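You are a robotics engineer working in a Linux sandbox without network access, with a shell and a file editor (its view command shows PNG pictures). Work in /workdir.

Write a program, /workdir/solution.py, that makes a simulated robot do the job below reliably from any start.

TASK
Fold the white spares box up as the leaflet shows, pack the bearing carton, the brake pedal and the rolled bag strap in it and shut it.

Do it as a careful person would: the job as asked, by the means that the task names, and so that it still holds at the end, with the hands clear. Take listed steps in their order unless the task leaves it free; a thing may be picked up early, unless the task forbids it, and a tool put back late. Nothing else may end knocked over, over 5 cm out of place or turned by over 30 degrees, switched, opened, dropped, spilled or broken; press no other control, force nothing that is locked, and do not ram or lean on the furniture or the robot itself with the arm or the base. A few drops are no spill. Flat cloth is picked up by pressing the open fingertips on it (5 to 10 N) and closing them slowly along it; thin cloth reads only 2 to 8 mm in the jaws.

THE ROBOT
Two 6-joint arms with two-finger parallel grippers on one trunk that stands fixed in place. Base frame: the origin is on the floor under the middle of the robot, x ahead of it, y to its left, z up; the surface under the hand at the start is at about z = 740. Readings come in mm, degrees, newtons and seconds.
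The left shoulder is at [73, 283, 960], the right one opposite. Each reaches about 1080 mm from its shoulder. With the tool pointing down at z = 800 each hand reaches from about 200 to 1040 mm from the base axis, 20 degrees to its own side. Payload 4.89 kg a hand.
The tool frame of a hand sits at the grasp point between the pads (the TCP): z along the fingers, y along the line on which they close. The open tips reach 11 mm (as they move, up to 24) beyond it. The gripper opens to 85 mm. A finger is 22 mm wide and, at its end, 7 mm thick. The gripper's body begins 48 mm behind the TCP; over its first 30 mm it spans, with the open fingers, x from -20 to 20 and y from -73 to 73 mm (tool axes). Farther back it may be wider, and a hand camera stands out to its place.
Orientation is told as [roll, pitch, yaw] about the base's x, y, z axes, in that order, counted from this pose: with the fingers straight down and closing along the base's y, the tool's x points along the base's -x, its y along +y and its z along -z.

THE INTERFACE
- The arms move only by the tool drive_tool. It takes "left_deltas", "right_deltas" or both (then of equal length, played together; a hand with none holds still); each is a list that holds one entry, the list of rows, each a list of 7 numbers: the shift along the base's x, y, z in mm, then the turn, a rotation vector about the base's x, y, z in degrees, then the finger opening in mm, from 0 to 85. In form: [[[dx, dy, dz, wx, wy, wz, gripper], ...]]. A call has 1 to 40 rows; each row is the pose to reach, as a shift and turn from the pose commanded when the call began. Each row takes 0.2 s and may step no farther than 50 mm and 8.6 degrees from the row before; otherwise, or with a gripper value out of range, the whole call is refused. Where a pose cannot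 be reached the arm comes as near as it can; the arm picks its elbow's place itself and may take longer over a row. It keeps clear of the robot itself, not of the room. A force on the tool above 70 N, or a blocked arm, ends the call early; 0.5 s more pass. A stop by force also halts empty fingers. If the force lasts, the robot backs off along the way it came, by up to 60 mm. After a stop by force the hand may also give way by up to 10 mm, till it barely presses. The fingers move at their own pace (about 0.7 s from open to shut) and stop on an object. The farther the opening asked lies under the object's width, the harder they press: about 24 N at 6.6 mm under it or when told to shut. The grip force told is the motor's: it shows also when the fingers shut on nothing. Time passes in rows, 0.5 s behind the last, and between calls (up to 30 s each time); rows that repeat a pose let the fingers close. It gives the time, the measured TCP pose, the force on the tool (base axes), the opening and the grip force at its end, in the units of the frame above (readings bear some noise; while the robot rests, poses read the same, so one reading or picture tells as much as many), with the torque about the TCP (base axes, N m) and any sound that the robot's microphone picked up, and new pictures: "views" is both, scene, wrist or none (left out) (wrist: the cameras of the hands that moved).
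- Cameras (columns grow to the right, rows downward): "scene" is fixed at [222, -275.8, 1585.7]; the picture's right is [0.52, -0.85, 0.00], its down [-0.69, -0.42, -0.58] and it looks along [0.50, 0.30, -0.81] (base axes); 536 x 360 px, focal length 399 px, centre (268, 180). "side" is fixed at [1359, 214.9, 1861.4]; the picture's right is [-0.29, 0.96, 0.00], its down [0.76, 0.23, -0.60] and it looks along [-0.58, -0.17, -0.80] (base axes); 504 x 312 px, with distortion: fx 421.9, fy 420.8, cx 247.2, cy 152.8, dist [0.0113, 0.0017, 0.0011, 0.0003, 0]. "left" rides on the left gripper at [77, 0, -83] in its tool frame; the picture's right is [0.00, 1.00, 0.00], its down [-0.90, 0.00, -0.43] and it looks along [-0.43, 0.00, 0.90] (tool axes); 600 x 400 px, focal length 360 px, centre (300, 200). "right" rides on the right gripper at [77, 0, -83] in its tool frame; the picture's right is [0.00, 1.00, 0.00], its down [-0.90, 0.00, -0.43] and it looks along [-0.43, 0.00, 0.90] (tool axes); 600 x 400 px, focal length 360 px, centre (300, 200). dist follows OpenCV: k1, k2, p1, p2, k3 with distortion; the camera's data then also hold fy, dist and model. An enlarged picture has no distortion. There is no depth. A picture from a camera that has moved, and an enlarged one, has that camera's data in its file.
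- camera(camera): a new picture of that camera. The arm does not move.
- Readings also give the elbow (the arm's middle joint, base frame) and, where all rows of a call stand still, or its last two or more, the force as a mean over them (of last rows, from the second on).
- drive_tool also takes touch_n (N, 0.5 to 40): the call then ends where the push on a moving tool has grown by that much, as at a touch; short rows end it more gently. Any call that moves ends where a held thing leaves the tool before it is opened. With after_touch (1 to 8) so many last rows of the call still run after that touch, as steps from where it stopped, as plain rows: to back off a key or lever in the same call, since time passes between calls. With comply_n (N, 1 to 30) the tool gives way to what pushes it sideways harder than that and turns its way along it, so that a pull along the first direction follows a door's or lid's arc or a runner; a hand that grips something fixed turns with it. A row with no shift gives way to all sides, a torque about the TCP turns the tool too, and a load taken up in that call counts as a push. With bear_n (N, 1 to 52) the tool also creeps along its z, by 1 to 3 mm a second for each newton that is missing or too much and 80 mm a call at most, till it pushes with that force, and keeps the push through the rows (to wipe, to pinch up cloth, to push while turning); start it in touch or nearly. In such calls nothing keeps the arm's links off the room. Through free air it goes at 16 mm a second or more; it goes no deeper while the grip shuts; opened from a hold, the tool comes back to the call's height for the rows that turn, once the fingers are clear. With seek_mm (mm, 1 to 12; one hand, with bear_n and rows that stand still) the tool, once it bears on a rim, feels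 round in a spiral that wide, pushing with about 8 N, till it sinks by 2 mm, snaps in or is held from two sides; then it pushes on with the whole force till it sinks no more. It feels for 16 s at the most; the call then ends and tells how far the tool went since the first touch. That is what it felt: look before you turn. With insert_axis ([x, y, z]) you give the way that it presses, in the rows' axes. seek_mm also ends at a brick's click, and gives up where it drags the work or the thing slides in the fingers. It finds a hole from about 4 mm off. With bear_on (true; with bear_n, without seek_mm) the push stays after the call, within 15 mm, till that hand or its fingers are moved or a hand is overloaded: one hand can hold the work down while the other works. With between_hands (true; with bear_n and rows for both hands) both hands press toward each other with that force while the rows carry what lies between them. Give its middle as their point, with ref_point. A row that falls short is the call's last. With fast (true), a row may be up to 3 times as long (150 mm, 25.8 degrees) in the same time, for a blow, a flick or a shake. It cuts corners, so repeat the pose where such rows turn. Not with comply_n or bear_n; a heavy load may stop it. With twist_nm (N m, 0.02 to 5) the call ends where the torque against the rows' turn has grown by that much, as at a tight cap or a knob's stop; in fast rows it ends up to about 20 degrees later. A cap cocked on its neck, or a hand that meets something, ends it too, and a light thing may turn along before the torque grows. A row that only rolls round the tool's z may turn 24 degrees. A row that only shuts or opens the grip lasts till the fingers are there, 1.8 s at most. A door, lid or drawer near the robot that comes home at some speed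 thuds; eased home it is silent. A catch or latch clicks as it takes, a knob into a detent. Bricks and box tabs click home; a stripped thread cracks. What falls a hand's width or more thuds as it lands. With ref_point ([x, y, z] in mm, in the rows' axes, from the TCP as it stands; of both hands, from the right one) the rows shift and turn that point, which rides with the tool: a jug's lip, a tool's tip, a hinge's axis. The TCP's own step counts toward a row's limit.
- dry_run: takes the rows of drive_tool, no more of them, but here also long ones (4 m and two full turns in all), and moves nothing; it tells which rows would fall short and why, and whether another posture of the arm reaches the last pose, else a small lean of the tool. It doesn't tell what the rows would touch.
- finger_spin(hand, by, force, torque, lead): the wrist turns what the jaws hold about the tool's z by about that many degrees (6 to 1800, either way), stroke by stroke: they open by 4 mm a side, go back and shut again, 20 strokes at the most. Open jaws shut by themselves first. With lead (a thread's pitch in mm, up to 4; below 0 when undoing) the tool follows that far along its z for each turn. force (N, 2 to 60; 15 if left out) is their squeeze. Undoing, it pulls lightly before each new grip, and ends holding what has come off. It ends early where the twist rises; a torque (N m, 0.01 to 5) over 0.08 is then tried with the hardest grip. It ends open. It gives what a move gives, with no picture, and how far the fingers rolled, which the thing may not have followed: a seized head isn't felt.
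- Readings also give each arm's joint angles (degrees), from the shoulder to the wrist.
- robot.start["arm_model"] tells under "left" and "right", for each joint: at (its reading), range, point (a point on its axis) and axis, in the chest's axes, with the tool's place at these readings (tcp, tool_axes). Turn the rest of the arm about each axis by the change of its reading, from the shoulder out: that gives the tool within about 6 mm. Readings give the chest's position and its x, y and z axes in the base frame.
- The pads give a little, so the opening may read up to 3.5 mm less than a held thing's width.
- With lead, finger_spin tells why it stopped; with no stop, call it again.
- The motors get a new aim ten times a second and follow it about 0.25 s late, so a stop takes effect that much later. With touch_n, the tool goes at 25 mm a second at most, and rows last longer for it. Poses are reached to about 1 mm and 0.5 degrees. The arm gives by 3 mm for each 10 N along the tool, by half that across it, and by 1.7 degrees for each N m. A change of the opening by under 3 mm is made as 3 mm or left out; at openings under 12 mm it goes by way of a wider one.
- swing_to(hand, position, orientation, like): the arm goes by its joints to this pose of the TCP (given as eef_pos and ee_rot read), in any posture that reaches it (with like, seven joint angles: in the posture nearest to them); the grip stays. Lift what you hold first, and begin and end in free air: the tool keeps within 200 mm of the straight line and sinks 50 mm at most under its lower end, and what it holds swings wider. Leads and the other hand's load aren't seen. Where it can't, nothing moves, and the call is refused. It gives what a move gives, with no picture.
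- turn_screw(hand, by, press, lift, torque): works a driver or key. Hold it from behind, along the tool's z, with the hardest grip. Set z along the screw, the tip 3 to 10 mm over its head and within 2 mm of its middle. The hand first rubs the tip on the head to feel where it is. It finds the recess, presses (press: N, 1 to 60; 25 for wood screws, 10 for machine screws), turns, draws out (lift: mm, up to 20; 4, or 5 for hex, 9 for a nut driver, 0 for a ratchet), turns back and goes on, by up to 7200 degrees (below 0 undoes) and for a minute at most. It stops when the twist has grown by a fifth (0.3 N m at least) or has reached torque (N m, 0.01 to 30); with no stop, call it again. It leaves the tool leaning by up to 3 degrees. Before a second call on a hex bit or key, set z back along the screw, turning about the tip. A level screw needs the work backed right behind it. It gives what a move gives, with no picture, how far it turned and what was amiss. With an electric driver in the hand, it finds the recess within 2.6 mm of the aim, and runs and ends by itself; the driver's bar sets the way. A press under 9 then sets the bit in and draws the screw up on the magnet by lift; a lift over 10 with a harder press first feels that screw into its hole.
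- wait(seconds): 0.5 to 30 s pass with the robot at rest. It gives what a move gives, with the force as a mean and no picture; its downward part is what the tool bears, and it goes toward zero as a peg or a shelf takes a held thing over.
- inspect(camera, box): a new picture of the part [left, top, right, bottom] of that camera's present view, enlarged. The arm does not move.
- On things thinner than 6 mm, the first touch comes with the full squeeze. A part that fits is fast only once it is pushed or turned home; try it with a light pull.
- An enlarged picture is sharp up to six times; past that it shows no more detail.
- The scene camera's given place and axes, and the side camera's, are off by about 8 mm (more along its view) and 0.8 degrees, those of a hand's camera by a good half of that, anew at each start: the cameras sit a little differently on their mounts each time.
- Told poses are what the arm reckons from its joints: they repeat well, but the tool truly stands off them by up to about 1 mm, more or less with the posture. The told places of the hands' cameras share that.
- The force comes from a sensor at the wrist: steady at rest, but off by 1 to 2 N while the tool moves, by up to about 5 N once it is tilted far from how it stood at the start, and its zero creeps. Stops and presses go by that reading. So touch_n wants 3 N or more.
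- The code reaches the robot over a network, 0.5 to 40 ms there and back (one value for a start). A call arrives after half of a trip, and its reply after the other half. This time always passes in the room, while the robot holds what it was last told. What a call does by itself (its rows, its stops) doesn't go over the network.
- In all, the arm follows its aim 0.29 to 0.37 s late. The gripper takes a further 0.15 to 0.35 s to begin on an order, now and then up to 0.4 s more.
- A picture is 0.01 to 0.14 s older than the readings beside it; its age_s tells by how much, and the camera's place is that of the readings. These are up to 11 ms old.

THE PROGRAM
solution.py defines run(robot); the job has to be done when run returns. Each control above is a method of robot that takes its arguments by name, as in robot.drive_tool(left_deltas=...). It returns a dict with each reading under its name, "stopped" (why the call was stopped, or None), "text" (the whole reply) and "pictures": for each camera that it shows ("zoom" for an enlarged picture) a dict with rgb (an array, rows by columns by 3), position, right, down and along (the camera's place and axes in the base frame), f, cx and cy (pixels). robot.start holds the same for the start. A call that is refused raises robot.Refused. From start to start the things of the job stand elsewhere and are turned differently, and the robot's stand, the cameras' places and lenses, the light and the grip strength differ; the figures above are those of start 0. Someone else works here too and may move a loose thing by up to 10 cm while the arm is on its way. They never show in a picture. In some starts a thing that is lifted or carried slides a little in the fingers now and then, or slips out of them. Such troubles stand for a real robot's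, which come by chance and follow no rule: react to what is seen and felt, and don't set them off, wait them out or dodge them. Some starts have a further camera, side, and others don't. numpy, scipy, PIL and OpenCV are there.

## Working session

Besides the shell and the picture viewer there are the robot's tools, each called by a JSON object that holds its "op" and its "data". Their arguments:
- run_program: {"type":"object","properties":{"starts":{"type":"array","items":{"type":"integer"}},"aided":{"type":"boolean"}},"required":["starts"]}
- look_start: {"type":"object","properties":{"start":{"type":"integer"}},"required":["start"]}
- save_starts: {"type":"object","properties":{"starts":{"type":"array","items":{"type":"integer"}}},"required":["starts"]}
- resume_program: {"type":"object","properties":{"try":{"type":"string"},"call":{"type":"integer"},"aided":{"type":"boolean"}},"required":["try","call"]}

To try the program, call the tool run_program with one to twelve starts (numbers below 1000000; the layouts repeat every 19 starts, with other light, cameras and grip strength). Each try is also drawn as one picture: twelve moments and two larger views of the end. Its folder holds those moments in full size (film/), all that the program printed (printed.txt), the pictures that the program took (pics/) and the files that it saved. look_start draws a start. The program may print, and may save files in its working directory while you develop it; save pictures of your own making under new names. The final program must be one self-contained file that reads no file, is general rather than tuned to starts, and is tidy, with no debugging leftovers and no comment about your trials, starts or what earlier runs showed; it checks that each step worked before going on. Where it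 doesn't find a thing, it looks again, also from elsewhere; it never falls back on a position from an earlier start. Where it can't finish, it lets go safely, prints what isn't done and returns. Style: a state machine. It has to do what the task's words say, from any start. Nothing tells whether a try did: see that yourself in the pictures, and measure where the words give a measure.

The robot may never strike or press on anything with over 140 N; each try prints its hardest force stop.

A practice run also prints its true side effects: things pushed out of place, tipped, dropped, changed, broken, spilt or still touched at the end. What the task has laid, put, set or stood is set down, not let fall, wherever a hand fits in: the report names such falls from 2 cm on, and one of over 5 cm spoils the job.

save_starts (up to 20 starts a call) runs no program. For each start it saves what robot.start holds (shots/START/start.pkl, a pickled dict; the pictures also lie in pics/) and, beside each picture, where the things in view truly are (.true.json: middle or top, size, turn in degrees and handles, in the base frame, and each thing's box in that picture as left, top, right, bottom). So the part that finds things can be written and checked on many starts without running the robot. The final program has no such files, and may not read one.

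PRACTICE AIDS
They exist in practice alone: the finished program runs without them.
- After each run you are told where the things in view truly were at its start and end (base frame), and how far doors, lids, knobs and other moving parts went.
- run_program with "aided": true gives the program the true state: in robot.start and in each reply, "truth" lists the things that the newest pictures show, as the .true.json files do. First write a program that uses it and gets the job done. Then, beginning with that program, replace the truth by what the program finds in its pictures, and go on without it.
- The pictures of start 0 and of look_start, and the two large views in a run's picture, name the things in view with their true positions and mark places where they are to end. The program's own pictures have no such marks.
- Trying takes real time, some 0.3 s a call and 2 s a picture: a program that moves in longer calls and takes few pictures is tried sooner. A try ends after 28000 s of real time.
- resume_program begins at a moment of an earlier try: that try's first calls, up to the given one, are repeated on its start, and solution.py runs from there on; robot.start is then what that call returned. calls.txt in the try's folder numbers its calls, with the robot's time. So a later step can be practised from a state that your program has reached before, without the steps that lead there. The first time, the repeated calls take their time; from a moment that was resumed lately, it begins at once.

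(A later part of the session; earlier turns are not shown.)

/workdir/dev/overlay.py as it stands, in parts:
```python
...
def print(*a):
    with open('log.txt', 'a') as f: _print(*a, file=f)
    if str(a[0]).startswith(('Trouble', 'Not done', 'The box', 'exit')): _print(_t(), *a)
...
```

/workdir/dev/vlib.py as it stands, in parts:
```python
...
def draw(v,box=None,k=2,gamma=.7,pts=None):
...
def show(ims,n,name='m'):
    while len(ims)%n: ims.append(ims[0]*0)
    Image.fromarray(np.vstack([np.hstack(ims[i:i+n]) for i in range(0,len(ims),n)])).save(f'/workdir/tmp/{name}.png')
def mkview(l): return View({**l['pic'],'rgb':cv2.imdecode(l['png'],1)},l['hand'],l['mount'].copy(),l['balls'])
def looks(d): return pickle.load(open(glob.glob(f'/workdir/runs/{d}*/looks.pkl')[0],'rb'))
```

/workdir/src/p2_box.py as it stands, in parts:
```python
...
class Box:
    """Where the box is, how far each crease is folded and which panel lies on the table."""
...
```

```bash
cd /workdir; cat src/p7_worker.py; cat dev/overlay.py dev/build.sh dev/hook_faults.py
```

```text
# ---------------------------------------------------------------- seeing and handling

OVERVIEWS = [{"left": viewing(vec(x, y + 70, TABLE_Z), 520, 90), "right": viewing(vec(x, y - 70, TABLE_Z), 520, 270)}
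             for x, y in ((680, 50), (560, 0), (740, 100))]
FOUND = 0.55
GIVE = 2.3  # N for each mm that a fingertip is driven sideways into something


class Worker:
    """What the robot knows of the scene, and the small acts that the steps are made of."""

    def __init__(self, robot):
        self.arms = Arms(robot)
        self.mounts = {hand: np.zeros(6) for hand in HANDS}
        self.levels = dict.fromkeys(HANDS, 0.0)
        self.whites, self.spares = {}, {}
        self.unsettled = set()  # spares that were lifted but not set down as planned
        self.work_area = WORK_AREA
        self.box = self.table = self.site = self.loaded = None

    # ---- moving

    def here(self, hand):
        """The pose that a hand is told to have, in the box's frame."""
        return shifted(unplaced(self.box.place, self.arms.aims[hand]), -Z * self.levels[hand])

    def force(self, hand):
        return self.arms.force(hand) @ turn(Z * self.box.place[2])

    def move(self, hand, path, *pace, **options):
        """Drives a hand along poses in the box's frame."""
        path = [placed(self.box.place, shifted(q, Z * self.levels[hand])) for q in path]
        return self.arms.go({hand: path}, *pace, **options)

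    def rise(self, hand, height=80):
        q = self.here(hand)
        if q[2] < height:
            self.move(hand, [at_height(q, height)])

    def way(self, hand, goal):
        """Poses that take a hand over the box and past the standing things to a base-frame pose."""
        start, end = (at_height(q, max(q[2], TABLE_Z + 78)) for q in (self.arms.aims[hand], goal))
        ways = [low_way(hand, start, end, self.box.points("face"), 70, 30, detour)
                for detour in ((0, 0, 0), (-80, 0, 40), (-160, 0, 100))]
        way = max(ways, key=lambda poses: min(1, margin(self.table, hand, poses[1:-1] or poses)))
        return way[:1] + way[1:-1:2] + [way[-1], goal]

    def travel(self, hand, goal):
        self.arms.go({hand: self.way(hand, goal)}, 44, 8.3)

    def rest(self, *hands):
        for hand in sorted(hands, key=lambda hand: -self.arms.aims[hand][2]):
            if not np.allclose(self.arms.aims[hand], REST[hand]):
                self.travel(hand, REST[hand])

    def let_go(self):
        """Sets down what is held, opens the fingers and lifts both hands."""
        if self.loaded:
            self.arms.go({self.loaded: [at_height(self.arms.aims[self.loaded], TABLE_Z)]}, 4, touch=4)
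            self.loaded = None
        for hand in sorted(HANDS, key=lambda hand: -self.arms.pose(hand)[2]):
            q, opening = shifted(self.arms.pose(hand), opening=self.arms.aims[hand][6]), self.arms.opening(hand)
            if q[6] < opening - 1.5:
                q = shifted(q, opening=max(36, opening + 12))
            if q[2] < TABLE_Z + 200:
                self.arms.go({hand: [q]}, 5, settle=2)
                self.arms.go({hand: self.way_out(hand, q)}, 15)
        self.arms.aims = {hand: shifted(self.arms.pose(hand), opening=q[6]) for hand, q in self.arms.aims.items()}

    def way_out(self, hand, q):
        """Poses that lift a hand out of the work and keep it in reach and clear of the other arm."""
        other = arm_balls(OTHER[hand], self.arms.pose(OTHER[hand]))
        ways = [[first, shifted(first * (1, 1, 1, 1, lean, lean, 1), Z * 50)]
                for lean in (1, 0.3) for first in (drawn_back(q, 30), shifted(q, Z * 30))]
        return max(ways, key=lambda way: min(min(20, reach_left(hand, q), gap(arm_balls(hand, q), other)) for q in way))

    # ---- seeing

    def look(self, hand):
        return View(self.arms.picture(hand), hand, self.mounts[hand], self.arms.balls())

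    def overview(self, number):
        self.arms.go({hand: [q] for hand, q in OVERVIEWS[number].items()}, 44, 8)
        return [self.look(hand) for hand in HANDS]

    def locate(self, hand, q, creases=(), shapes=({},)):
        """Looks from a pose in the box's frame, if need be from higher up, and corrects the box's place and folds.

        The creases map to the range in which each is searched. The box may have any of the shapes, sets of folds.
        """
        for extra in (0, 60):
            self.travel(hand, placed(self.box.place, shifted(q, Z * extra)))
            view = self.look(hand)
            box = recognise_box(view, [self.box.but(folds) for folds in shapes], dict(creases))
            if support(view, box) >= FOUND:
                self.box = box.but({name: 0 for name, angle in box.folds.items() if abs(angle) < 8})
                return
        raise Trouble("the box is not as expected")

    def approach(self, hand, q, creases=(), height=HOVER):
        """Brings a hand above a pose in the box's frame, and looks before it goes down."""
        self.locate(hand, at_height(q, height), creases)

    def find_box(self):
        """Looks for the box again from high up, round its last place."""
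        for number in range(len(OVERVIEWS)):
            views = self.overview(number)
            box = relocate_box(views, self.box, 140, 48)
            creases = {name: (angle - 30, angle + 30) for name, angle in box.bent().items()}
            if any(support(view, match_box(view, box, creases)) > FOUND for view in views):
                self.box = box
                return
        raise Trouble("the box was not found")

    def floor(self, place):
        """The height of what a spare at that place stands on."""
        point = seen_from(self.box.place, put(place, Z))
        return CARD * any(panel.covers(point) for name, panel in PANELS.items() if abs(self.box.folds[name]) < 10)

    def sight(self, spare, views, radius=np.inf):
        """Takes the spare's place from the views, within a radius of its last one; says whether it showed."""
        last = self.spares.get(spare, vec(650, 0, 0))
        sightings = [(score, *place) for view in views
                     for score, place in spare_sightings(view, spare, self.whites[view.hand], self.floor(last), last)
                     if score > 0.48 and length(place[:2] - last[:2]) < min(radius, 600)]
        if sightings:
            _, x, y, yaw = max(sightings)
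            self.spares[spare] = vec(x, y, last[2] + (0 if spare is STRAP else wrap(yaw - last[2], 180)))
        return bool(sightings)

    def find_spares(self, spares):
        """Looks for spares from high up and, if need be, from elsewhere."""
        for number in range(len(OVERVIEWS)):
            if spares:
                views = self.overview(number)
                spares = [spare for spare in spares if not self.sight(spare, views)]
        if spares:
            raise Trouble(f"the {spares[0].name} was not found")

    # ---- folding

    def hold(self, hand, q, press=18):
        """Presses the card down, without a sideways pull that would make it creep."""
        self.approach(hand, q, height=max(HOVER - 25, q[2] + 60))
        self.move(hand, [shifted(q, Z * 60)])
        free = self.force(hand)
        if not self.move(hand, [shifted(q, -Z * 10)], 5, touch=5) or abs(self.here(hand)[2] - q[2]) > 5:
            raise Trouble("the card is not under the hand that should hold it")
        self.move(hand, [shifted(q, Z * (self.here(hand)[2] - q[2] - press) - vec(*q[4:6], 0) / 10)], 4, settle=1)
        self.move(hand, [shifted(self.here(hand), (self.force(hand) - free) * (1, 1, 0) / 2.6)], settle=1)

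    def lift_edge(self, hand, hinge, camera, top=85, lean=0, preload=13):
        """Raises a flat panel by its edge: the fingertip pushes toward the crease and follows the arc."""
        start = hinge.at_edge(camera, hinge.depth + 7)
        self.move(hand, [at_height(start, 40), at_height(start, 6)], settle=1)
        free = self.force(hand)
        self.move(hand, [at_height(start, -2)], 3, settle=1)
        borne = (self.force(hand) - free)[2]
        if borne > 15:
            raise Trouble(f"something lies beside the {hinge.name}")
        if borne > 1.5:
            self.levels[hand] += borne / 3.3 - 2
        radius = hinge.depth - 5
        for _ in range(5):
            self.move(hand, [at_height(hinge.at_edge(camera, radius), -1)], 3)
            push = (self.force(hand) - free) @ hinge.out
            if push > 12:
                break
            radius -= min(3, (14.5 - push) / GIVE)
        else:
            raise Trouble(f"the edge of the {hinge.name} was not felt")
        self.move(hand, [hinge.at_edge(camera, radius, 5)], settle=1)
        radius += ((self.force(hand) - free) @ hinge.out - preload) / GIVE
        self.move(hand, [hinge.at_edge(camera, radius, angle, lean * angle / top) for angle in range(10, top + 1, 5)])
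        pull = self.force(hand) - free
        self.move(hand, [hinge.at_edge(camera, radius + 12, top, lean)], 4)
        return max(pull @ hinge.out, pull @ (hinge.out * cos(top) + Z * sin(top))) > 1.2

    def bend(self, hand, hinge, camera, top, radius, seconds):
        """Pushes a raised panel over from behind, and keeps it there while the crease sets."""
        path = hinge.bending(camera, radius, top)
        self.move(hand, path[:2], 15, 8)
        self.move(hand, path[2:], 8, settle=1)
        if seconds:
            self.arms.wait(seconds)
        self.move(hand, [hinge.behind(camera, radius, angle) for angle in np.linspace(top, 75, 7)], 10)

    def fold(self, hand, hinge, camera, top, radius, seconds, least, riders=()):
        """Folds a panel until it springs back to no less than the least angle. The other hand holds the box.

        Riders are the panels on it that may get bent on the way.
        """
        above = hinge.at_edge(camera, hinge.depth + 7)
        for extra in (0, 4, 8, 12):
            self.approach(hand, above, {hinge.name: (0, 115)})
            if self.box.folds[hinge.name] >= least:
                return
            if self.box.folds[hinge.name] > 25 or self.lift_edge(hand, hinge, camera):
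                self.bend(hand, hinge, camera, top + extra, radius, seconds)
                self.box = self.box.but({hinge.name: 0.56 * top, **dict.fromkeys(riders, -38)})
        raise Trouble(f"the {hinge.name} does not stay folded")

    def pinch(self, hand, q):
        """Goes down astride a wall and takes hold of it."""
        self.move(hand, [shifted(q, Z * 35), q], 20)
        self.move(hand, [shifted(q, opening=0)], settle=2)
        if not 1 < self.arms.opening(hand) < 6:
            raise Trouble("the side wall is not in the fingers")

    # ---- carrying

    def obstacles(self, spare):
        """Points of the box's raised parts and of the other spares."""
        points = np.vstack([self.box.points("face")] + [put(place, other.solid * (share, share, 1))
                           for other, place in self.spares.items() if other is not spare for share in (1, 0.5)])
        return points[points[:, 2] > TABLE_Z + 8]

    def carry(self, spare, goals, goal_floor, leans):
        """Takes a spare to the first of the goals that a hand can reach; says whether there was one."""
        for _ in range(5):
            place = self.spares[spare]
            plan = plan_carry(self.table, spare, place, self.floor(place), goals, goal_floor, self.obstacles(spare), leans)
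            if plan is None:
                return False
            hand, width, start, end = plan
            self.rest(OTHER[hand])
            self.travel(hand, shifted(start, Z * 90))
            if not self.sight(spare, [self.look(hand)], 130):
                self.rest(hand)
                self.find_spares([spare])
            elif length(self.spares[spare][:2] - place[:2]) < 12 and abs(self.spares[spare][2] - place[2]) < 15:
                start = placed(self.spares[spare], unplaced(place, start))
                if self.grasp(hand, start, width):
                    self.take(hand, spare, width, start, end)
                    return True
        raise Trouble(f"the {spare.name} could not be grasped")

    def grasp(self, hand, q, width):
        """Goes down round a spare and shuts the fingers. If they do not hold it, they open and go up again."""
        self.arms.go({hand: [shifted(q, Z * 70)]})
        if not self.arms.go({hand: [q]}, touch=8):
            self.arms.go({hand: [shifted(q, opening=0)]}, settle=1)
            if abs(self.arms.opening(hand) - width) < 6:
                return True
            self.arms.go({hand: [q]}, settle=2)
        self.arms.go({hand: [shifted(q, Z * 90)]})
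        return False

    def take(self, hand, spare, width, start, end):
        """Lifts a grasped spare, carries it low, sets it down and looks at it."""
        self.loaded = hand
        self.unsettled.add(spare)
        path = low_way(hand, shifted(start, opening=0), shifted(end, opening=0), self.obstacles(spare), 36, 8)
        self.arms.go({hand: path}, 22, settle=1, carrying=True)
        self.arms.go({hand: [shifted(end, -Z * 4, 0)]}, 3, touch=4, carrying=True)
        if self.arms.aims[hand][2] > end[2] + 13:
            self.arms.go({hand: path[::-1]}, 22, carrying=True)
            raise Trouble(f"the {spare.name} met something on its way down")
        q = shifted(self.arms.aims[hand], opening=end[6])
        self.arms.go({hand: [q]}, settle=2)
        self.loaded = None
        self.unsettled.remove(spare)
        self.arms.go({hand: [shifted(q, Z * 60), shifted(q, Z * 90, width + 22)]})
        self.spares[spare] = vec(*end[:2], self.spares[spare][2] + end[3] - start[3])
        if not self.sight(spare, [self.look(hand)], 60):
            raise Trouble(f"the {spare.name} is not where it was set down")

    def park(self, spare, zone):
        """Sets a spare down outside a zone and the work area, if possible in easy reach; says whether it could."""
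        zone = zone | footprint(put(self.site, self.work_area), 60) | footprint(self.box.points("corners"), 44)
        free = ~zone & (self.table.to_edge > 45) & (self.table.to_things > 55)
        for other, place in self.spares.items():
            free &= length(MAP_POINTS[..., :2] - place[:2]) > (20 if other is spare else 80)
        spots = MAP_POINTS[::3, ::3][free[::3, ::3]]
        cost = (length(spots[:, :2] - self.spares[spare][:2]) + 600 * (handiness(self.site, spots) < 10)
                + 5 * np.maximum(0, 75 - self.table.edge_room(spots))
                + 3 * np.maximum(0, 90 - self.table.free_room(spots)))
        return self.carry(spare, [vec(*spot[:2], 215) for spot in spots[np.argsort(cost)]], 0, (0, 15, 28, 38, 50))


# ================================================================ DEV OVERLAY
import sys, pickle as _pk, glob as _gl, time as _tm, os as _os
np.set_printoptions(precision=1, suppress=True, linewidth=220)
_D = dict(calls=0, truth={}, looks=[], states=[], state='', robot=None, n=0)
_print = print
def print(*a):
    with open('log.txt', 'a') as f: _print(*a, file=f)
    if str(a[0]).startswith(('Trouble', 'Not done', 'The box', 'exit')): _print(_t(), *a)
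def _short(k): return ''.join(w[0] for w in k.split()) if ' ' in k else k[:2]
def _folds(f): return ' '.join('%s%.0f' % (_short(k), v) for k, v in sorted(f.items()) if abs(v) > 2)
def _t(): return '[%d %.0f]' % (_D['calls'], _D.get('t', 0))
class _Robot:
    def __init__(s, r): s.r, s.start, s.Refused = r, r.start, r.Refused
    def __getattr__(s, k):
        def call(**a):
            _D['calls'] += 1
            r = getattr(s.r, k)(**a)
            _D['t'] = r.get('t', _D.get('t', 0))
            if r.get('truth'): _D['truth'] = {t['name'].replace('white spares box ', '').replace('lid ', ''): t for t in r['truth']}
            if r.get('stopped') and not (a.get('touch_n') and 'left the tool' not in r['stopped']): print(_t(), 'STOP', r['stopped'][:110])
            for ln in r['text'].split('\n'):
                if 'sound' in ln.lower() or 'short' in ln.lower(): print(_t(), '>>', ln[:160])
            if k == 'drive_tool':
                _D.setdefault('trace', []).append((_D['calls'], _D['state'], {x: r[x] for x in r if x not in ('pictures', 'truth')} | {'folds': _folds({k: t['now'] for k, t in _D['truth'].items() if 'now' in t and k in PANELS})}))
            return r
        return call
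def _truth(box):
    T = _D['truth']
    if 'white spares box' not in T: return ''
    b = T['white spares box']
    d = seen_from(box.place, vec(*b['centre']))
    return '| true d%s yaw%+.1f %s' % (d[:2], wrap(b['yaw'] - box.place[2]), _folds({k: t['now'] for k, t in T.items() if 'now' in t and k in PANELS}))
_look = Worker.look
def look(s, hand):
    pic = s.arms.picture(hand); balls = s.arms.balls()
    _D['looks'].append(dict(call=_D['calls'], state=_D['state'], hand=hand, pic={k: v for k, v in pic.items() if k != 'rgb'}, png=cv2.imencode('.png', pic['rgb'])[1], balls=balls,
                            mount=s.mounts[hand].copy(), box=s.box and (s.box.place.copy(), dict(s.box.folds), s.box.lying), truth=_D['truth'], whites=dict(s.whites)))
    return View(pic, hand, s.mounts[hand], balls)
Worker.look = look
_support = support
def support(view, box):
    _D['support'] = v = _support(view, box); _D['fitted'] = box
    return v
_locate = Worker.locate
def locate(s, hand, q, creases=(), shapes=({},)):
    before = s.box.place.copy(); n = len(_D['looks'])
    try: return _locate(s, hand, q, creases, shapes)
    finally:
      if len(_D['looks']) > n + 1: print(_t(), '>> second look')
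      if len(_D['looks']) > n:
        b = _D['fitted']; _D['looks'][-1].update(creases=dict(creases), shapes=shapes)
        print(_t(), 'loc#%d' % (len(_D['looks']) - 1), hand[0], 's%.2f' % _D['support'], b.place - before, _folds({c: b.folds[c] for c in [*creases, *list(shapes[0])[:3]]}), _truth(b) if _VERBOSE or _D['support'] < FOUND else '')
Worker.locate = locate
_move = Worker.move
def move(s, hand, path, *a, **k):
    if sys._getframe(1).f_code.co_name not in _SPLIT: return _move(s, hand, path, *a, **k)
    for q in path: r = _move(s, hand, [q], *a, **k)
    return r
Worker.move = move
def _after(name, text):
    f = getattr(Job, name)
    def g(s, *a, **k):
        try: r = f(s, *a, **k)
        except Trouble: r = 'TROUBLE'; raise
        finally: print(_t(), name, text(s, r, *a, **k))
        return r
    setattr(Job, name, g)
_after('hold', lambda s, r, h, q, **k: f'{h[0]} F{s.force(h)} at{unplaced(s.box.place, s.arms.pose(h))[:3] - q[:3]}')
_after('lift_edge', lambda s, r, h, hinge, *a, **k: f'{h[0]} {hinge.name} {r} level {s.levels[h]:.1f}')
_after('take', lambda s, r, h, sp, w, a, b: f'{h[0]} {sp.name} {a[:6].round()} -> {b[:4].round()} now {s.spares[sp]} {r or ""}')
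_after('grasp', lambda s, r, h, q, w: f'>> missed {s.arms.opening(h):.0f}' if r is not True else 'ok')
_after('lock_front', lambda s, r: f'{s.arms.clicks} clicks {r or ""}' + ' >>' * (s.arms.clicks != 2))
def _state(name):
    f = getattr(Job, name)
    def g(s):
        _D['state'] = name; c = _tm.process_time()
        if name == _STOP_AT: raise SystemExit
        r = f(s)
        if name == 'survey':
            print('box', s.box.place, _truth(s.box), 'site', s.site, 'mounts', *s.mounts.values(), 'spares', *s.spares.values())
            _pk.dump((s.table.__dict__, s.box.place, {sp.name: p for sp, p in s.spares.items()}), open('layout.pkl', 'wb'))
        if name != 'recover':
            s.arms.wait(0.5); d = dict(s.__dict__); arms = d.pop('arms')
            d.pop('unsettled'); d['spares'] = {sp.name: p for sp, p in s.spares.items()}; d['table'] = s.table.__dict__; d['box'] = (s.box.place, s.box.folds, s.box.lying)
            _D['states'].append(_pk.dumps((arms.reading['t'], arms.reading['left_eef_pos'], arms.reading['right_eef_pos'], arms.aims, r, _D['calls'], d)))
        print(_t(), '=====', name, '->', r, 'cpu%.0f' % (_tm.process_time() - c))
        return r
    setattr(Job, name, g)
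for _n in [*STILL_TO_DO, 'recover']: _state(_n)
_init = Job.__init__
def init(s, robot):
    _init(s, robot); st = robot.start
    if st['t'] > 0:
        for f in sorted(_gl.glob('/workdir/runs/*/states.pkl'), reverse=True):
            for blob in _pk.load(open(f, 'rb')):
                t, pl, pr, aims, nxt, calls, d = _pk.loads(blob)
                if abs(t - st['t']) < 3 and np.allclose(np.r_[pl, pr], np.r_[st['left_eef_pos'], st['right_eef_pos']], atol=.6) and (not _FROM or _FROM in f):
                    s.__dict__.update(d); s.arms.aims = aims; s.box = Box(*d['box']); s.table = Table.__new__(Table); s.table.__dict__ = d['table']
                    s.spares = {sp: d['spares'][sp.name] for sp in SPARES}; _D['calls'] = calls
                    print('resumed', f, nxt); Job.survey = lambda s: nxt
                    return
        raise SystemExit('no saved state')
Job.__init__ = init
_run = run
def run(robot):
    try: _run(_Robot(robot))
    except SystemExit as e: print('exit', e)
    finally:
        _pk.dump(_D['looks'], open('looks.pkl', 'wb')); _pk.dump(_D['states'], open('states.pkl', 'wb')); _pk.dump(_D.get('trace', []), open('trace.pkl', 'wb'))


#!/bin/bash
# build.sh clean | build.sh [verbose(0/1)] [stop_at] [attempts] [resume-from dir]
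cd /workdir; cat src/p*.py > solution.py
if [ "$1" != clean ]; then
  printf '\n_VERBOSE=%s; _STOP_AT="%s"; MOST_ATTEMPTS=%s; _FROM="%s"; _SPLIT="%s".split()\n' "${1:-1}" "$2" "${3:-MOST_ATTEMPTS}" "$4" "$SPLIT" >> solution.py; cat dev/overlay.py >> solution.py
fi
python3 -c "
import ast;ast.parse(open('solution.py').read());exec(open('solution.py').read())"; wc -l solution.py

# aborts the first attempt at each state before a random move
_go = Arms.go
_F = dict(state=None, left=-1, seen=set(), rng=None)
_COUNTS = dict(first_side=36, slide=7, second_side=20, ears=30, crease_top=24, raise_front=8, roll_front=12, gather=8, back_wall=14, wings_and_flap=45, stand_up=7, pack=30, shut=24)
def go(s, paths, *a, **k):
    if _F['rng'] is None: _F['rng'] = np.random.default_rng(int(abs(s.robot.start['left_eef_pos'][0] * 10 + s.robot.start['right_eef_pos'][1] * 1000)))
    st = _D['state']
    if st != _F['state']:
        _F['state'] = st; _F['left'] = -1
        if st in _COUNTS and st not in _F['seen']: _F['seen'].add(st); _F['left'] = int(_F['rng'].integers(_COUNTS[st] // 3, _COUNTS[st]))
    _F['left'] -= 1
    if _F['left'] == -1:
        f = sys._getframe(1); w = []
        while f.f_code.co_name != 'run': w += [f'{f.f_code.co_name}:{f.f_lineno}'] * (f.f_code.co_name not in ('g', 'move')); f = f.f_back
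        raise Trouble('FAULT ' + ' '.join(w))
    return _go(s, paths, *a, **k)
Arms.go = go
```

```bash
cd /workdir; ls runs | tail -15; grep -n -A22 "===== ears" runs/045_start28/log.txt | cut -c1-220; echo; for s in 29 30 33; do echo == $s; awk '/===== ears/{f=1} /===== gather/{f=0} f' runs/047_start$s/log.txt | cut -c1-200 | head -50; done
```

```text
044_start21
044_start22
044_start24
045_start21
045_start23
045_start25
045_start26
045_start27
045_start28
046_start29
046_start30
046_start32
047_start29
047_start30
047_start33
30:[177 416] ===== ears -> front cpu3
31-[180 421] loc#32 r s0.83 [-0.3  0.2 -0. ]  | true d[-0.5 -1.2] yaw+0.3 lbe79 lfe79 ls86 rbe80 rfe81 rs87
32-[184 431] loc#33 l s1.00 [-1.6 -1.2 -0.2]  | true d[-0.5  0.8] yaw+0.6 lbe79 lfe79 ls86 rbe80 rfe81 rs87
33-[188 438] hold l F[ 1.4  1.9 40.6] at[0.8 1.  0.1]
34-[191 441] loc#34 r s0.81 [1.4 1.4 0.4]  | true d[-0.2 -1.1] yaw+0.2 lbe79 lfe79 ls86 rbe80 rfe81 rs87
35-[197 452] lift_edge r wall top True level -0.3
36-[201 459] loc#35 l s0.98 [-4.1  0.  -0.4]  | true d[0.2 1.1] yaw-0.4 lbe79 lfe79 ls86 rbe80 rfe80 rs87 wt20
37-[205 467] hold l F[ 2.4  0.5 30.2] at[-0.5 -1.1  0.6]
38-[208 470] loc#36 r s0.95 [ 2.6  0.1 -0.1]  | true d[-1.2 -1.1] yaw-0.3 lbe79 lfe79 ls86 rbe80 rfe80 rs87 wt20
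39-[225 534] roll_front 
40-[228 539] ===== front -> check_front cpu4
41-[234 555] loc#37 l s0.93 [-3.1  1.4  0.1] fw89 | true d[0.3 0.5] yaw-0.4 fw89 iw88 lbe79 lfe90 ls90 rbe80 rfe90 wt91
42-[235 556] ===== check_front -> gather cpu1
43-[241 570] grasp ok
44-[247 581] take l rolled bag strap [893. 164. 743. 215.   0.   0.] -> [ 724. -112.  743.  215.] now [ 723.4 -113.2    5. ] 
45-[249 586] ===== gather -> back_wall cpu1
46-[252 595] loc#40 r s0.99 [ 2.9 -0.5  0.1]  | true d[-1.7 -1.6] yaw-0.4 iw88 lbe79 ls90 rbe80 rs90 wt91
47-[256 603] hold r F[ 1.7 -0.5 30.8] at[-0.  -0.3  0.7]
48-[259 610] loc#41 l s0.97 [-3.1  0.4 -0. ]  | true d[0.3 0.7] yaw-0.4 lbe79 lfe90 ls90 rbe80 rs90 wt91
49-[268 644] loc#42 l s0.97 [ 0.1  0.9 -0.2] bw43 | true d[-0.2 17.8] yaw-0.1 bw43 fw89 iw92 lfe90 ls90 rbe85 wt87
50-[269 645] ===== back_wall -> wings_and_flap cpu2
51-[272 652] loc#43 l s1.00 [0.6 0.2 0. ]  | true d[-0.4 17.3] yaw-0.2 bw43 iw92 lbe86 ls90 rbe85 rs89 wt87
52-[278 664] lift_edge l left wing True level -0.4

== 29
[293 643] ===== ears -> crease_top cpu4
[296 648] loc#56 r s0.85 [-1.9 -0.5  0.1]  | true d[-0.3  1.4] yaw+0.2 lbe80 lfe80 ls88 rbe81 rfe80 rs86
[299 661] loc#57 l s0.97 [ 0.6 -1.6 -0.4]  | true d[-2.   1.7] yaw+0.6 lbe80 lfe80 ls88 rbe81 rfe80 rs86
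[303 669] hold l F[ 1.4  1.8 41.7] at[0.  0.5 1.6]
[306 672] loc#58 r s0.82 [-0.4  1.8  0.5]  | true d[-0.3  1. ] yaw+0.2 lbe80 lfe80 ls88 rbe81 rfe80 rs86
[313 684] lift_edge r wall top True level -1.3
[317 690] loc#59 l s0.94 [-1.8 -0.  -0.4]  | true d[-1.2  1.5] yaw+0.5 lbe80 lfe80 ls88 rbe81 rfe80 rs86 wt18
[321 697] hold l F[ 3.3  0.8 30.8] at[-0.5 -0.4  1.8]
[324 699] loc#60 r s0.93 [0.2 0.5 0.2] wt17 | true d[-1.  1.] yaw+0.3 lbe80 lfe80 ls88 rbe81 rfe80 rs86 wt18
[325 701] ===== crease_top -> raise_front cpu8
Trouble while folding the front wall: FAULT raise_front:1504.
[345 742] ===== recover -> None cpu4
[348 748] loc#65 l s0.93 [-0.6 -1.2 -0.1]  | true d[-0.9  1.4] yaw+0.5 lbe80 lfe80 ls88 rbe81 rfe80 rs86 wt18
[352 756] hold l F[-2.   0.4 32.5] at[-0.1  0.4  1.6]
[355 761] loc#66 r s0.93 [0.5 0.1 0.2] wt17 | true d[-1.1  1. ] yaw+0.4 lbe80 lfe80 ls88 rbe81 rfe80 rs86 wt18
[364 786] loc#67 r s0.73 [ 0.8 -0.4  0.1] fw44 wt32 | true d[-1.3  1.4] yaw+0.3 fw44 lbe80 lfe81 ls85 rbe81 rfe81 rs84 wt31
[365 793] ===== raise_front -> roll_front cpu7
[373 828] lock_front 0 clicks TROUBLE >>
Trouble while folding the front wall: FAULT lock_front:1558 roll_front:1541.
[391 865] ===== recover -> None cpu4
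[394 872] loc#72 l s0.66 [-0.4 -2.7  0. ]  | true d[-0.4  1.3] yaw+0.8 fw89 iw98 lbe80 lfe90 ls90 rbe81 rfe90 rs90 wt80
[398 880] hold l F[-1.7 -0.3 31.9] at[ 0.4 -0.3  1.8]
[401 885] loc#73 r s0.86 [ 3.7 -4.4  0.3] fw59 iw62 wt57 | true d[-6.1  0.7] yaw+0.5 fw89 iw98 lbe80 lfe90 ls90 rbe81 rfe90 rs90 wt80
[417 949] lock_front 0 clicks  >>
[418 950] ===== roll_front -> check_front cpu2
[424 966] loc#74 l s0.86 [-3.7  4.7 -0.1] fw90 iw69 wt65 | true d[-1.5  0.9] yaw-0.5 fw89 iw87 lbe80 lfe90 ls90 rbe81 rfe90 wt92
[425 969] ===== check_front -> gather cpu3
[431 982] grasp ok
[431 982] take l bearing carton [881. 163. 743. 216.   0.   0.] -> [ 736. -136.  743.  215.] now [880.6 163.4  36. ] TROUBLE
Trouble while bringing the spares near: FAULT take:1274 carry:1254 park:1298 bring_near:1578 gather:1569.
[448 1011] ===== recover -> None cpu3
[454 1023] grasp ok
[455 1027] STOP stopped in row 19 (left hand): the held thing left the tool; the commanded pose is now the measured one
[455 1027] take l bearing carton [880. 164. 743. 216.   0.   0.] -> [ 736. -136.  743.  215.] now [880. 164.  36.] TROUBLE
Trouble while bringing the spares near: it slipped from the fingers.
[472 1057] ===== recover -> None cpu3
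[478 1069] grasp ok
[484 1078] take l bearing carton [757. -95. 743. 216.   0.   0.] -> [ 736. -136.  743.  215.] now [ 735.8 -136.6   36. ] 
[491 1092] grasp ok
[497 1102] take l rolled bag strap [932.  70. 745. 120.  -7.  13.] -> [ 809. -185.  745.  125.] now [ 808.1 -183.8    5. ] 
== 30
[282 625] ===== ears -> crease_top cpu6
[285 631] loc#56 r s0.89 [-4.  -2.9  0.1]  | true d[-0.6  2.6] yaw+0.0 lbe79 lfe83 ls87 rbe80 rfe78 rs86
[288 644] loc#57 l s0.97 [ 1.8  1.1 -0. ]  | true d[-0.8  0.6] yaw+0.1 lbe79 lfe83 ls87 rbe80 rfe78 rs86
[292 651] hold l F[-2.6 -0.7 41.9] at[0.2 0.3 0.3]
[295 654] loc#58 r s0.80 [-1.3 -1.  -0.1]  | true d[-0.9  2.2] yaw+0.2 lbe79 lfe83 ls87 rbe80 rfe78 rs86
[296 657] lift_edge r wall top TROUBLE level -1.1
Trouble while folding the front wall: FAULT lift_edge:1177 crease_top:1479.
[314 694] ===== recover -> None cpu4
[317 699] loc#63 r s0.89 [-1.6 -1.   0.1]  | true d[-0.3  2.8] yaw-0.1 lbe79 lfe83 ls87 rbe80 rfe78 rs86
[320 707] loc#64 l s0.97 [ 2.   0.7 -0.2]  | true d[-0.9  0.8] yaw+0.1 lbe79 lfe83 ls87 rbe80 rfe78 rs86
[324 714] hold l F[-1.8 -1.5 41.7] at[ 0.5 -0.4  0.3]
[327 717] loc#65 r s0.78 [-1.3 -0.6  0. ]  | true d[-0.7  2.2] yaw+0.1 lbe79 lfe83 ls87 rbe80 rfe78 rs86
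[334 729] lift_edge r wall top True level -1.1
[338 735] loc#66 l s0.97 [ 0.4  2.1 -0.1]  | true d[-0.6  0.5] yaw+0.1 lbe79 lfe83 ls87 rbe80 rfe78 rs86 wt17
[342 742] hold l F[-1.5 -1.6 31.8] at[-0.5 -0.1  0.4]
[345 744] loc#67 r s0.91 [-1.7 -1.5 -0. ] wt17 | true d[-0.8  2.7] yaw+0.2 lbe79 lfe83 ls87 rbe80 rfe78 rs86 wt17
[346 746] ===== crease_top -> raise_front cpu3
Trouble while folding the front wall: FAULT raise_front:1507.
[369 803] ===== recover -> None cpu4
[372 810] loc#72 l s0.79 [-0.3 -0.4 -0.2]  | true d[-0.4  0.3] yaw+0.3 fw50 lbe79 lfe84 ls86 rbe80 rfe82 rs83 wt20
[376 818] hold l F[-1.2 -1.5 30.8] at[0.  0.7 0.4]
[379 823] loc#73 r s0.89 [ 5.1  8.  -0.1] fw57 iw63 wt55 | true d[ 3.2 -8.4] yaw+0.3 fw50 lbe79 lfe84 ls86 rbe80 rfe82 rs83 wt20
[380 830] ===== raise_front -> roll_front cpu7
[386 863] lock_front 0 clicks TROUBLE >>
Trouble while folding the front wall: FAULT lock_front:1550 roll_front:1541.
[404 903] ===== recover -> None cpu4
[407 909] loc#78 l s0.98 [-0.  -0.2 -0. ]  | true d[-0.1  0.1] yaw+0.1 fw52 iw12 lbe79 lfe85 ls87 rbe80 rfe85 rs87 wt38
[411 917] hold l F[-4.8 -1.4 32. ] at[0.4 0.6 0.3]
[414 922] loc#79 r s0.80 [-9.2 -4.1  0. ] fw90 iw90 wt90 | true d[1.8 9.9] yaw+0.1 fw52 iw12 lbe79 lfe85 ls87 rbe80 rfe85 rs87 wt38
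[415 929] ===== roll_front -> check_front cpu6
[420 942] loc#80 l s0.82 [9.5 4.7 0. ] fw47 iw54 wt47 | true d[-0.3 -1.4] yaw+0.1 fw52 iw12 lbe79 lfe85 ls87 rbe80 rfe85 wt38
[422 949] ===== check_front -> roll_front cpu3
[425 955] loc#81 l s0.84 [-1.2 -0.7 -0.2]  | true d[-0.2 -0. ] yaw+0.3 fw52 iw12 lbe79 lfe85 ls87 rbe80 rfe85 rs87 wt38
[429 963] hold l F[-0.8 -1.9 30.6] at[-0.3  0.   0.4]
[432 969] loc#82 r s0.79 [-9.2 -4.3  0.2] fw90 iw90 wt90 | true d[ 1.6 10. ] yaw+0.1 fw52 iw12 lbe79 lfe85 ls87 rbe80 rfe85 rs87 wt38
[433 976] ===== roll_front -> check_front cpu7
[438 990] loc#83 l s0.85 [9.2 5.5 0.1] fw45 iw75 wt69 | true d[-0.6 -1. ] yaw+0.0 fw52 iw12 lbe79 lfe85 ls87 rbe80 rfe85 wt38
[440 996] ===== check_front -> roll_front cpu3
[443 1002] loc#84 l s0.82 [-1.1 -0.1 -0.2]  | true d[-0.1 -0. ] yaw+0.2 fw52 iw12 lbe79 lfe85 ls87 rbe80 rfe85 rs87 wt38
[447 1010] hold l F[-2.8 -3.7 31.9] at[ 0.4 -0.9  0.5]
[450 1016] loc#85 r s0.85 [39.3 23.4  0.3] fw53 iw33 wt54 | true d[ -3.5 -45.6] yaw-0.1 fw52 iw12 lbe79 lfe85 ls87 rbe80 rfe85 rs87 wt38
[457 1055] STOP stopped in row 5 (right hand): the held thing left the tool; the commanded pose is now the measured one
[458 1056] lock_front 0 clicks TROUBLE >>
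Trouble while folding the front wall: the inner wall did not swing in.
Trouble while letting go: the arms would meet.
Not done: folding the front wall and all that follows.
== 33
[283 642] ===== ears -> crease_top cpu3
[286 648] loc#54 r s0.90 [-0.1 -0.7 -0. ]  | true d[-1.   0.3] yaw+0.5 lbe80 lfe80 ls86 rbe80 rfe80 rs86
[289 656] loc#55 l s1.00 [-1.3 -0.3 -0. ]  | true d[-0.5  1.5] yaw+0.5 lbe80 lfe80 ls86 rbe80 rfe80 rs86
[293 663] hold l F[ 0.1  1.2 41. ] at[0.8 1.1 0.2]
[296 667] loc#56 r s0.83 [0.9 0.5 0. ]  | true d[-0.4 -0.9] yaw-0.5 lbe80 lfe80 ls86 rbe80 rfe80 rs86
[303 680] lift_edge r wall top True level -0.2
[307 687] loc#57 l s0.99 [-2.8  0.8 -0.4]  | true d[-0.3  1.2] yaw-0.2 lbe80 lfe80 ls86 rbe80 rfe80 rs86 wt18
[311 694] hold l F[-1.9 -0.6 31.1] at[-0.3 -1.6  0.9]
[314 697] loc#58 r s0.97 [ 1.7  0.1 -0.2] wt17 | true d[-1.1 -0.3] yaw-0.0 lbe80 lfe80 ls86 rbe80 rfe80 rs86 wt18
[315 698] ===== crease_top -> raise_front cpu3
Trouble while folding the front wall: FAULT travel:1069 locate:1112 locate:1828 look_at_front:1487 raise_front:1509.
[339 759] ===== recover -> None cpu4
[342 766] loc#63 l s1.00 [-1.  -0.5 -0.1]  | true d[-0.4  1. ] yaw-0.1 fw51 lbe80 lfe82 ls84 rbe80 rfe82 rs84 wt20
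[346 773] hold l F[-1.7 -0.5 30.6] at[0.4 0.1 0.9]
[349 780] loc#64 r s0.77 [2.  0.9 0.2] fw50 wt22 | true d[-0.8 -1.1] yaw-0.3 fw51 lbe80 lfe82 ls84 rbe80 rfe82 rs84 wt20
[350 787] ===== raise_front -> roll_front cpu6
[358 823] lock_front 0 clicks TROUBLE >>
Trouble while folding the front wall: FAULT lock_front:1558 roll_front:1541.
[376 861] ===== recover -> None cpu4
[379 868] loc#69 l s0.70 [-0.3 -2.   0.4]  | true d[0.1 1. ] yaw-0.3 fw90 iw99 lbe79 lfe90 ls91 rbe80 rfe90 rs91 wt80
[383 876] hold l F[-1.5 -0.9 30.5] at[ 0.3 -0.8  0.8]
[386 882] loc#70 r s1.00 [29.  19.5 -0. ] fw54 iw65 wt52 | true d[ -0.1 -33.9] yaw-0.2 fw89 iw98 lbe79 lfe90 ls91 rbe80 rfe90 rs91 wt80
[396 927] lock_front 0 clicks TROUBLE >>
Trouble while folding the front wall: the inner wall did not swing in.
[414 966] ===== recover -> None cpu4
[417 973] loc#75 l s0.73 [-1.3 -0.6 -0.1]  | true d[0.  1.1] yaw-0.3 fw89 iw85 lbe79 lfe90 ls90 rbe80 rfe90 rs90 wt94
[421 982] hold l F[-1.9 -0.1 30.1] at[0.2 0.1 0.6]
[424 987] loc#76 r s0.81 [ 4.2 -2.7  0. ] fw59 iw62 wt57 | true d[-4.5 -0.8] yaw-0.3 fw89 iw85 lbe79 lfe90 ls90 rbe80 rfe90 rs90 wt94
[440 1054] lock_front 0 clicks  >>
[441 1055] ===== roll_front -> check_front cpu2
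[447 1072] loc#77 l s0.94 [-4.3  3.5 -0.2] fw90 iw63 wt58 | true d[-0.6  0.5] yaw-0.2 fw89 iw89 lbe79 lfe90 ls90 rbe80 rfe90 wt90
[448 1075] ===== check_front -> gather cpu3
```

```bash
cd /workdir; cat dev/vlib.py dev/ed.py dev/sum.py dev/rehearse.py dev/reh.sh
```

```text
import sys, pickle, time, glob
sys.path.insert(0,'/workdir/dev')
import os
for f in sorted(glob.glob('/workdir/src/p*.py')): exec(compile(open(f).read(), f, 'exec'))
from PIL import Image
np.set_printoptions(precision=2, suppress=True, linewidth=200)
def own_pose(p):
    A=np.array([p['right'],p['down'],p['along']]).T
    C=np.array([[0,1,0],unit(vec(-.9,0,-.43)),unit(vec(-.43,0,.9))]).T
    R=A@C.T; t=np.array(p['position'])-R@vec(77,0,-83)
    up=-R[:,2]; lean=unit(up[:2])*np.degrees(np.arccos(min(1,up[2]))); x=(turn(vec(lean[1],-lean[0],0))@R)[:,0]
    return vec(*(t+TIP*R[:,2]),bearing(x),*lean,85)
def survey(s):
    P,T,T0=pickle.load(open(glob.glob(f'/workdir/runs/027_start{s}/survey.pkl')[0],'rb'))
    M={h:np.zeros(6) for h in HANDS}
    return [View(p,p['hand'],M[p['hand']],arm_balls(p['hand'],own_pose(p))) for p in P],M,T
def draw(v,box=None,k=2,gamma=.7,pts=None):
    im=(np.clip(v.rgb/max(120,np.percentile(v.rgb,99)),0,1)**gamma*255*(.6+.4*v.open[...,None])).astype(np.uint8)
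    im=cv2.resize(im,None,fx=k,fy=k,interpolation=cv2.INTER_CUBIC)
    if box is not None:
        n,px,nr,_=white_edges(v,box); o,c=find_edges(v,px,nr,1.5); s=v.sees(px)
        for p,cc in zip(px[s],c[s]): cv2.circle(im,tuple(int(x) for x in ((p+.5)*k-.5)*16),20,(0,200,0) if cc>.5 else (255,0,0),-1,cv2.LINE_AA,4)
    if pts is not None:
        for p in v.project(pts): cv2.circle(im,tuple(int(x) for x in ((p+.5)*k-.5)*16),20,(255,255,0),-1,cv2.LINE_AA,4)
    return im
def show(ims,n,name='m'):
    while len(ims)%n: ims.append(ims[0]*0)
    Image.fromarray(np.vstack([np.hstack(ims[i:i+n]) for i in range(0,len(ims),n)])).save(f'/workdir/tmp/{name}.png')
def mkview(l): return View({**l['pic'],'rgb':cv2.imdecode(l['png'],1)},l['hand'],l['mount'].copy(),l['balls'])
def looks(d): return pickle.load(open(glob.glob(f'/workdir/runs/{d}*/looks.pkl')[0],'rb'))
import glob
P1,P2,P3,P4,P5,P6,P7,P8=PARTS=sorted(glob.glob('/workdir/src/p*.py'))[:8]
def _file(p,a):
    for f in [p]+PARTS:
        if a in open(f).read(): return f
    raise AssertionError(a[:80])
def sub(p,a,b,n=1):
    p=_file(p,a); s=open(p).read(); open(p,'w').write(s.replace(a,b,n))
def between(p,a,b,new):
    p=_file(p,a); s=open(p).read(); i=s.index(a); j=s.index(b,i); open(p,'w').write(s[:i]+new+s[j:])
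import sys,re,glob
for d in sorted(sum((glob.glob(f'/workdir/runs/{a}*') for a in sys.argv[1:]),[])):
    L=open(d+'/log.txt').read().split('\n'); print('#',d.split('/')[-1])
    st=[];out=[]
    for i,l in enumerate(L):
        m=re.search(r'loc#(\d+) (\w) s([\d.]+) \[(.*?)\]',l)
        if m:
            nxt=next((re.search(r'===== (\w+)',x)[1] for x in L[i:] if '=====' in x),'?')
            t=re.search(r'true d\[(.*?)\] yaw(\S+)',l)
            if float(m[3])<0.72: out.append(f'low {m[3]} #{m[1]} {nxt}')
            if nxt.startswith('check'): out.append(nxt+' '+m[3]+l.split(']')[2].split('|')[0])
        if 'STOP' in l or '>>' in l or 'Trouble' in l or 'False' in l: out.append(l[:90])
    print('  '+'\n  '.join(out))
"""kinematic rehearsal of src/ on the 19 layouts (n<19) or perturbed ones (n>=19): no vision, no contact"""
exec(open('/workdir/dev/vlib.py').read())
cv2.setNumThreads(1)
L=pickle.load(open('/workdir/tmp/layouts.pkl','rb'))
for f in sorted(glob.glob('/workdir/runs/0[34]*/layout.pkl')): L[int(f.split('start')[1].split('/')[0])%19]=pickle.load(open(f,'rb'))
class FakeArms(Arms):
    def __init__(s,robot): s.aims={h:OVERVIEWS[-1][h].copy() for h in HANDS}; s.t=0; s.worst=[1e9,1e9,1e9]; s.open={h:0 for h in HANDS}; s.tag=''; s.where=['']*3
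    def pose(s,h): return s.aims[h].copy()
    def opening(s,h): return s.open[h]
    def force(s,h): return np.zeros(3)
    def wait(s,t): s.t+=t
    def go(s,paths,step=30,swing=7,settle=0,touch=None,carrying=False):
        rows=in_rows({h:[s.aims[h],*p] for h,p in paths.items()},step,swing); s.t+=.2*(len(rows)+settle)+.5
        s.check(rows)
        for r in rows:
            for h,q in r.items():
                assert CAMERA_RANGE[h][0]-6<=q[3]<=CAMERA_RANGE[h][1]+6,(h,q)
                assert length(tcp(q)-tcp(s.aims[h]))<50
            s.aims.update(r)
            v=(min(reach_left(h,q) for h,q in r.items()),gap(*(arm_balls(h,q) for h,q in s.aims.items())),min(s.table.ball_room(arm_balls(h,q)) for h,q in r.items()))
            for i in range(3):
                if v[i]<s.worst[i]:
                    s.worst[i]=v[i]; f=sys._getframe(1)
                    while f.f_code.co_filename[-6:]!='job.py' and f.f_back: f=f.f_back
                    s.where[i]=f'{s.tag}:{f.f_lineno}'
        return False
Arms=FakeArms
fit_box=lambda v,b,**k:b; support=lambda v,b:1; card_colour=lambda v,b:0
class Fake(Job):
    def look(s,h): s.arms.t+=.6
    def locate(s,h,q,creases=(),shapes=({},)): s.travel(h,placed(s.box.place,q)); s.box=s.box.but(shapes[0] if len(shapes)<4 else {}); s.look(h)
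    def sight(s,sp,v,radius=0): return True
    def survey(s):
        for h in HANDS: s.rest(OTHER[h]); n=len(s.calibrate(h,[])); s.moves+=[f'cal{n}']*(n<4)
        s.rest(*HANDS); s.site=choose_site(s.table); return 'first_side'
    def hold(s,hand,q,press=18):
        s.approach(hand,q,height=max(HOVER-25,q[2]+60)); s.move(hand,[q]); s.arms.t+=6
    def lift_edge(s,hand,hinge,camera,top=85,lean=0,preload=0):
        s.move(hand,[hinge.at_edge(camera,hinge.depth+7)]+[hinge.at_edge(camera,hinge.depth,a,lean*a/top) for a in range(0,top+1,5)]); s.arms.t+=5; return True
    def pinch(s,h,q): s.arms.open[h]=3; Job.pinch(s,h,q)
    def lock_front(s): s.arms.open['right']=9; Job.lock_front(s)
    def grasp(s,hand,q,width): s.arms.open[hand]=width; return Job.grasp(s,hand,q,width)
    def take(s,hand,spare,width,start,end):
        s.arms.open[hand]=width; p=low_way(hand,shifted(start,opening=0),shifted(end,opening=0),s.obstacles(spare),36,8)
        s.moves.append('%s%s%s(%d,%d)h%d'%(spare.name.split()[-1][0],hand[0].upper(),'l%d'%length(start[4:6]) if length(start[4:6])>1 else '',*end[:2],max(q[2] for q in p)-740)); Job.take(s,hand,spare,width,start,end)
    def find_box(s): pass
def layout(n):
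    T=Table.__new__(Table); T.__dict__=dict(L[n%19][0]); box=L[n%19][1].copy(); sp={s:L[n%19][2][s.name].copy() for s in SPARES}
    if n<19: return T,box,sp
    rng=np.random.default_rng(n); a=rng.uniform(-4,4); c=vec(*rng.uniform(-35,35,2),a)
    mv=lambda p: vec(*put(c,vec(p[0],p[1],0))[:2],p[2]+a); back=seen_from(c,MAP_POINTS)
    T.to_edge,T.to_things=(map_value(np.float32(m),back) for m in (T.to_edge,T.to_things))
    box=mv(box); sp={s:mv(p) for s,p in sp.items()}; mid=put(box,BLANK_MIDDLE)
    for _ in range(200):
        m=vec(*(mid[:2]+rng.uniform(-45,45,2)),box[2]+rng.uniform(-18,18)); b=vec(*put(m,-BLANK_MIDDLE)[:2],m[2]); P=Box(b).points('corners')
        if T.edge_room(P).min()>0 and T.free_room(P).min()>8: box=b; break
    done={}
    for s,p in sp.items():
        for _ in range(300):
            q=p+vec(*rng.uniform(-60,60,2),rng.uniform(-180,180)); x=put(q,np.zeros(3)); near=length(Box(box).points('face')[:,:2]-x[:2]).min()
            if T.edge_room(x)>45 and T.free_room(x)>50 and all(length(q[:2]-o[:2])>70 for o in done.values()) and q[0]<1070 and (near>35 or rng.random()<.1): p=q; break
        done[s]=p
    return T,box,done
def rehearse(n,state='survey',until='done',quiet=False):
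    j=Fake(None); j.table,box,j.spares=layout(n); j.arms.table=j.table; j.moves=[]; j.box=Box(box); t=time.time(); err=''; k=0
    while state!=until and k<28:
        j.arms.tag=state; k+=1
        if state=='drag': j.moves.append('DRAG')
        try: state=getattr(j,state)()
        except (Trouble,AssertionError) as e:
            import traceback; err=f'FAIL {state}: {e} '+','.join(f'{f.name}:{f.lineno}' for f in traceback.extract_tb(e.__traceback__)[1:-2]); break
    else: err='FAIL loop'*(k>=28)
    quiet or print(n,box.round(),j.site is not None and j.site[:2],'t%.0f cpu%.0f'%(j.arms.t,time.time()-t),*['%s%.0f@%s'%x for x in zip('RGT',j.arms.worst,j.arms.where)],*j.moves,err,flush=True)
    return j
if __name__=='__main__':
    for n in ([int(a) for a in sys.argv[1:]] or range(19)): rehearse(n)
#!/bin/bash
# reh.sh first last -> tmp/r.txt
cd /workdir; export OMP_NUM_THREADS=1 OPENBLAS_NUM_THREADS=1
python3 dev/rehearse.py $(seq $1 2 $2) > tmp/r1.txt 2>&1 & python3 dev/rehearse.py $(seq $(($1+1)) 2 $2) > tmp/r2.txt 2>&1; wait; cat tmp/r1.txt tmp/r2.txt | sed 's/wings_and_flap/wf/g' | sort -n > tmp/r.txt
```

```bash
cd /workdir; cp -r src tmp/src_047; python3 - <<'EOF'
exec(open('/workdir/dev/vlib.py').read())
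L=looks('047_start33')
print(len(L))
ims=[]
for i,l in enumerate(L):
    if l['state'] in('check_shut',) and 'shapes' in l:
        v=mkview(l); b=Box(*l['box'])
        T=l['truth']; print(i,l['state'],{k:round(t['now']) for k,t in T.items() if 'now' in t})
        ims.append(draw(v,None,1))
L=looks('045_start28')
for i,l in enumerate(L):
    if l['state'] in('check_shut','check_front') and 'shapes' in l or l['state']=='check_shut':
        v=mkview(l); ims.append(draw(v,None,1))
show(ims,2)
EOF
```

```text
130
129 check_shut {'left wing': 98, 'flap': 51, 'left side': 90, 'left back ear': 87, 'lid': 32, 'left front ear': 90, 'wall top': 88, 'back wall': 49, 'inner wall': 91, 'front wall': 89, 'right wing': 98}
```

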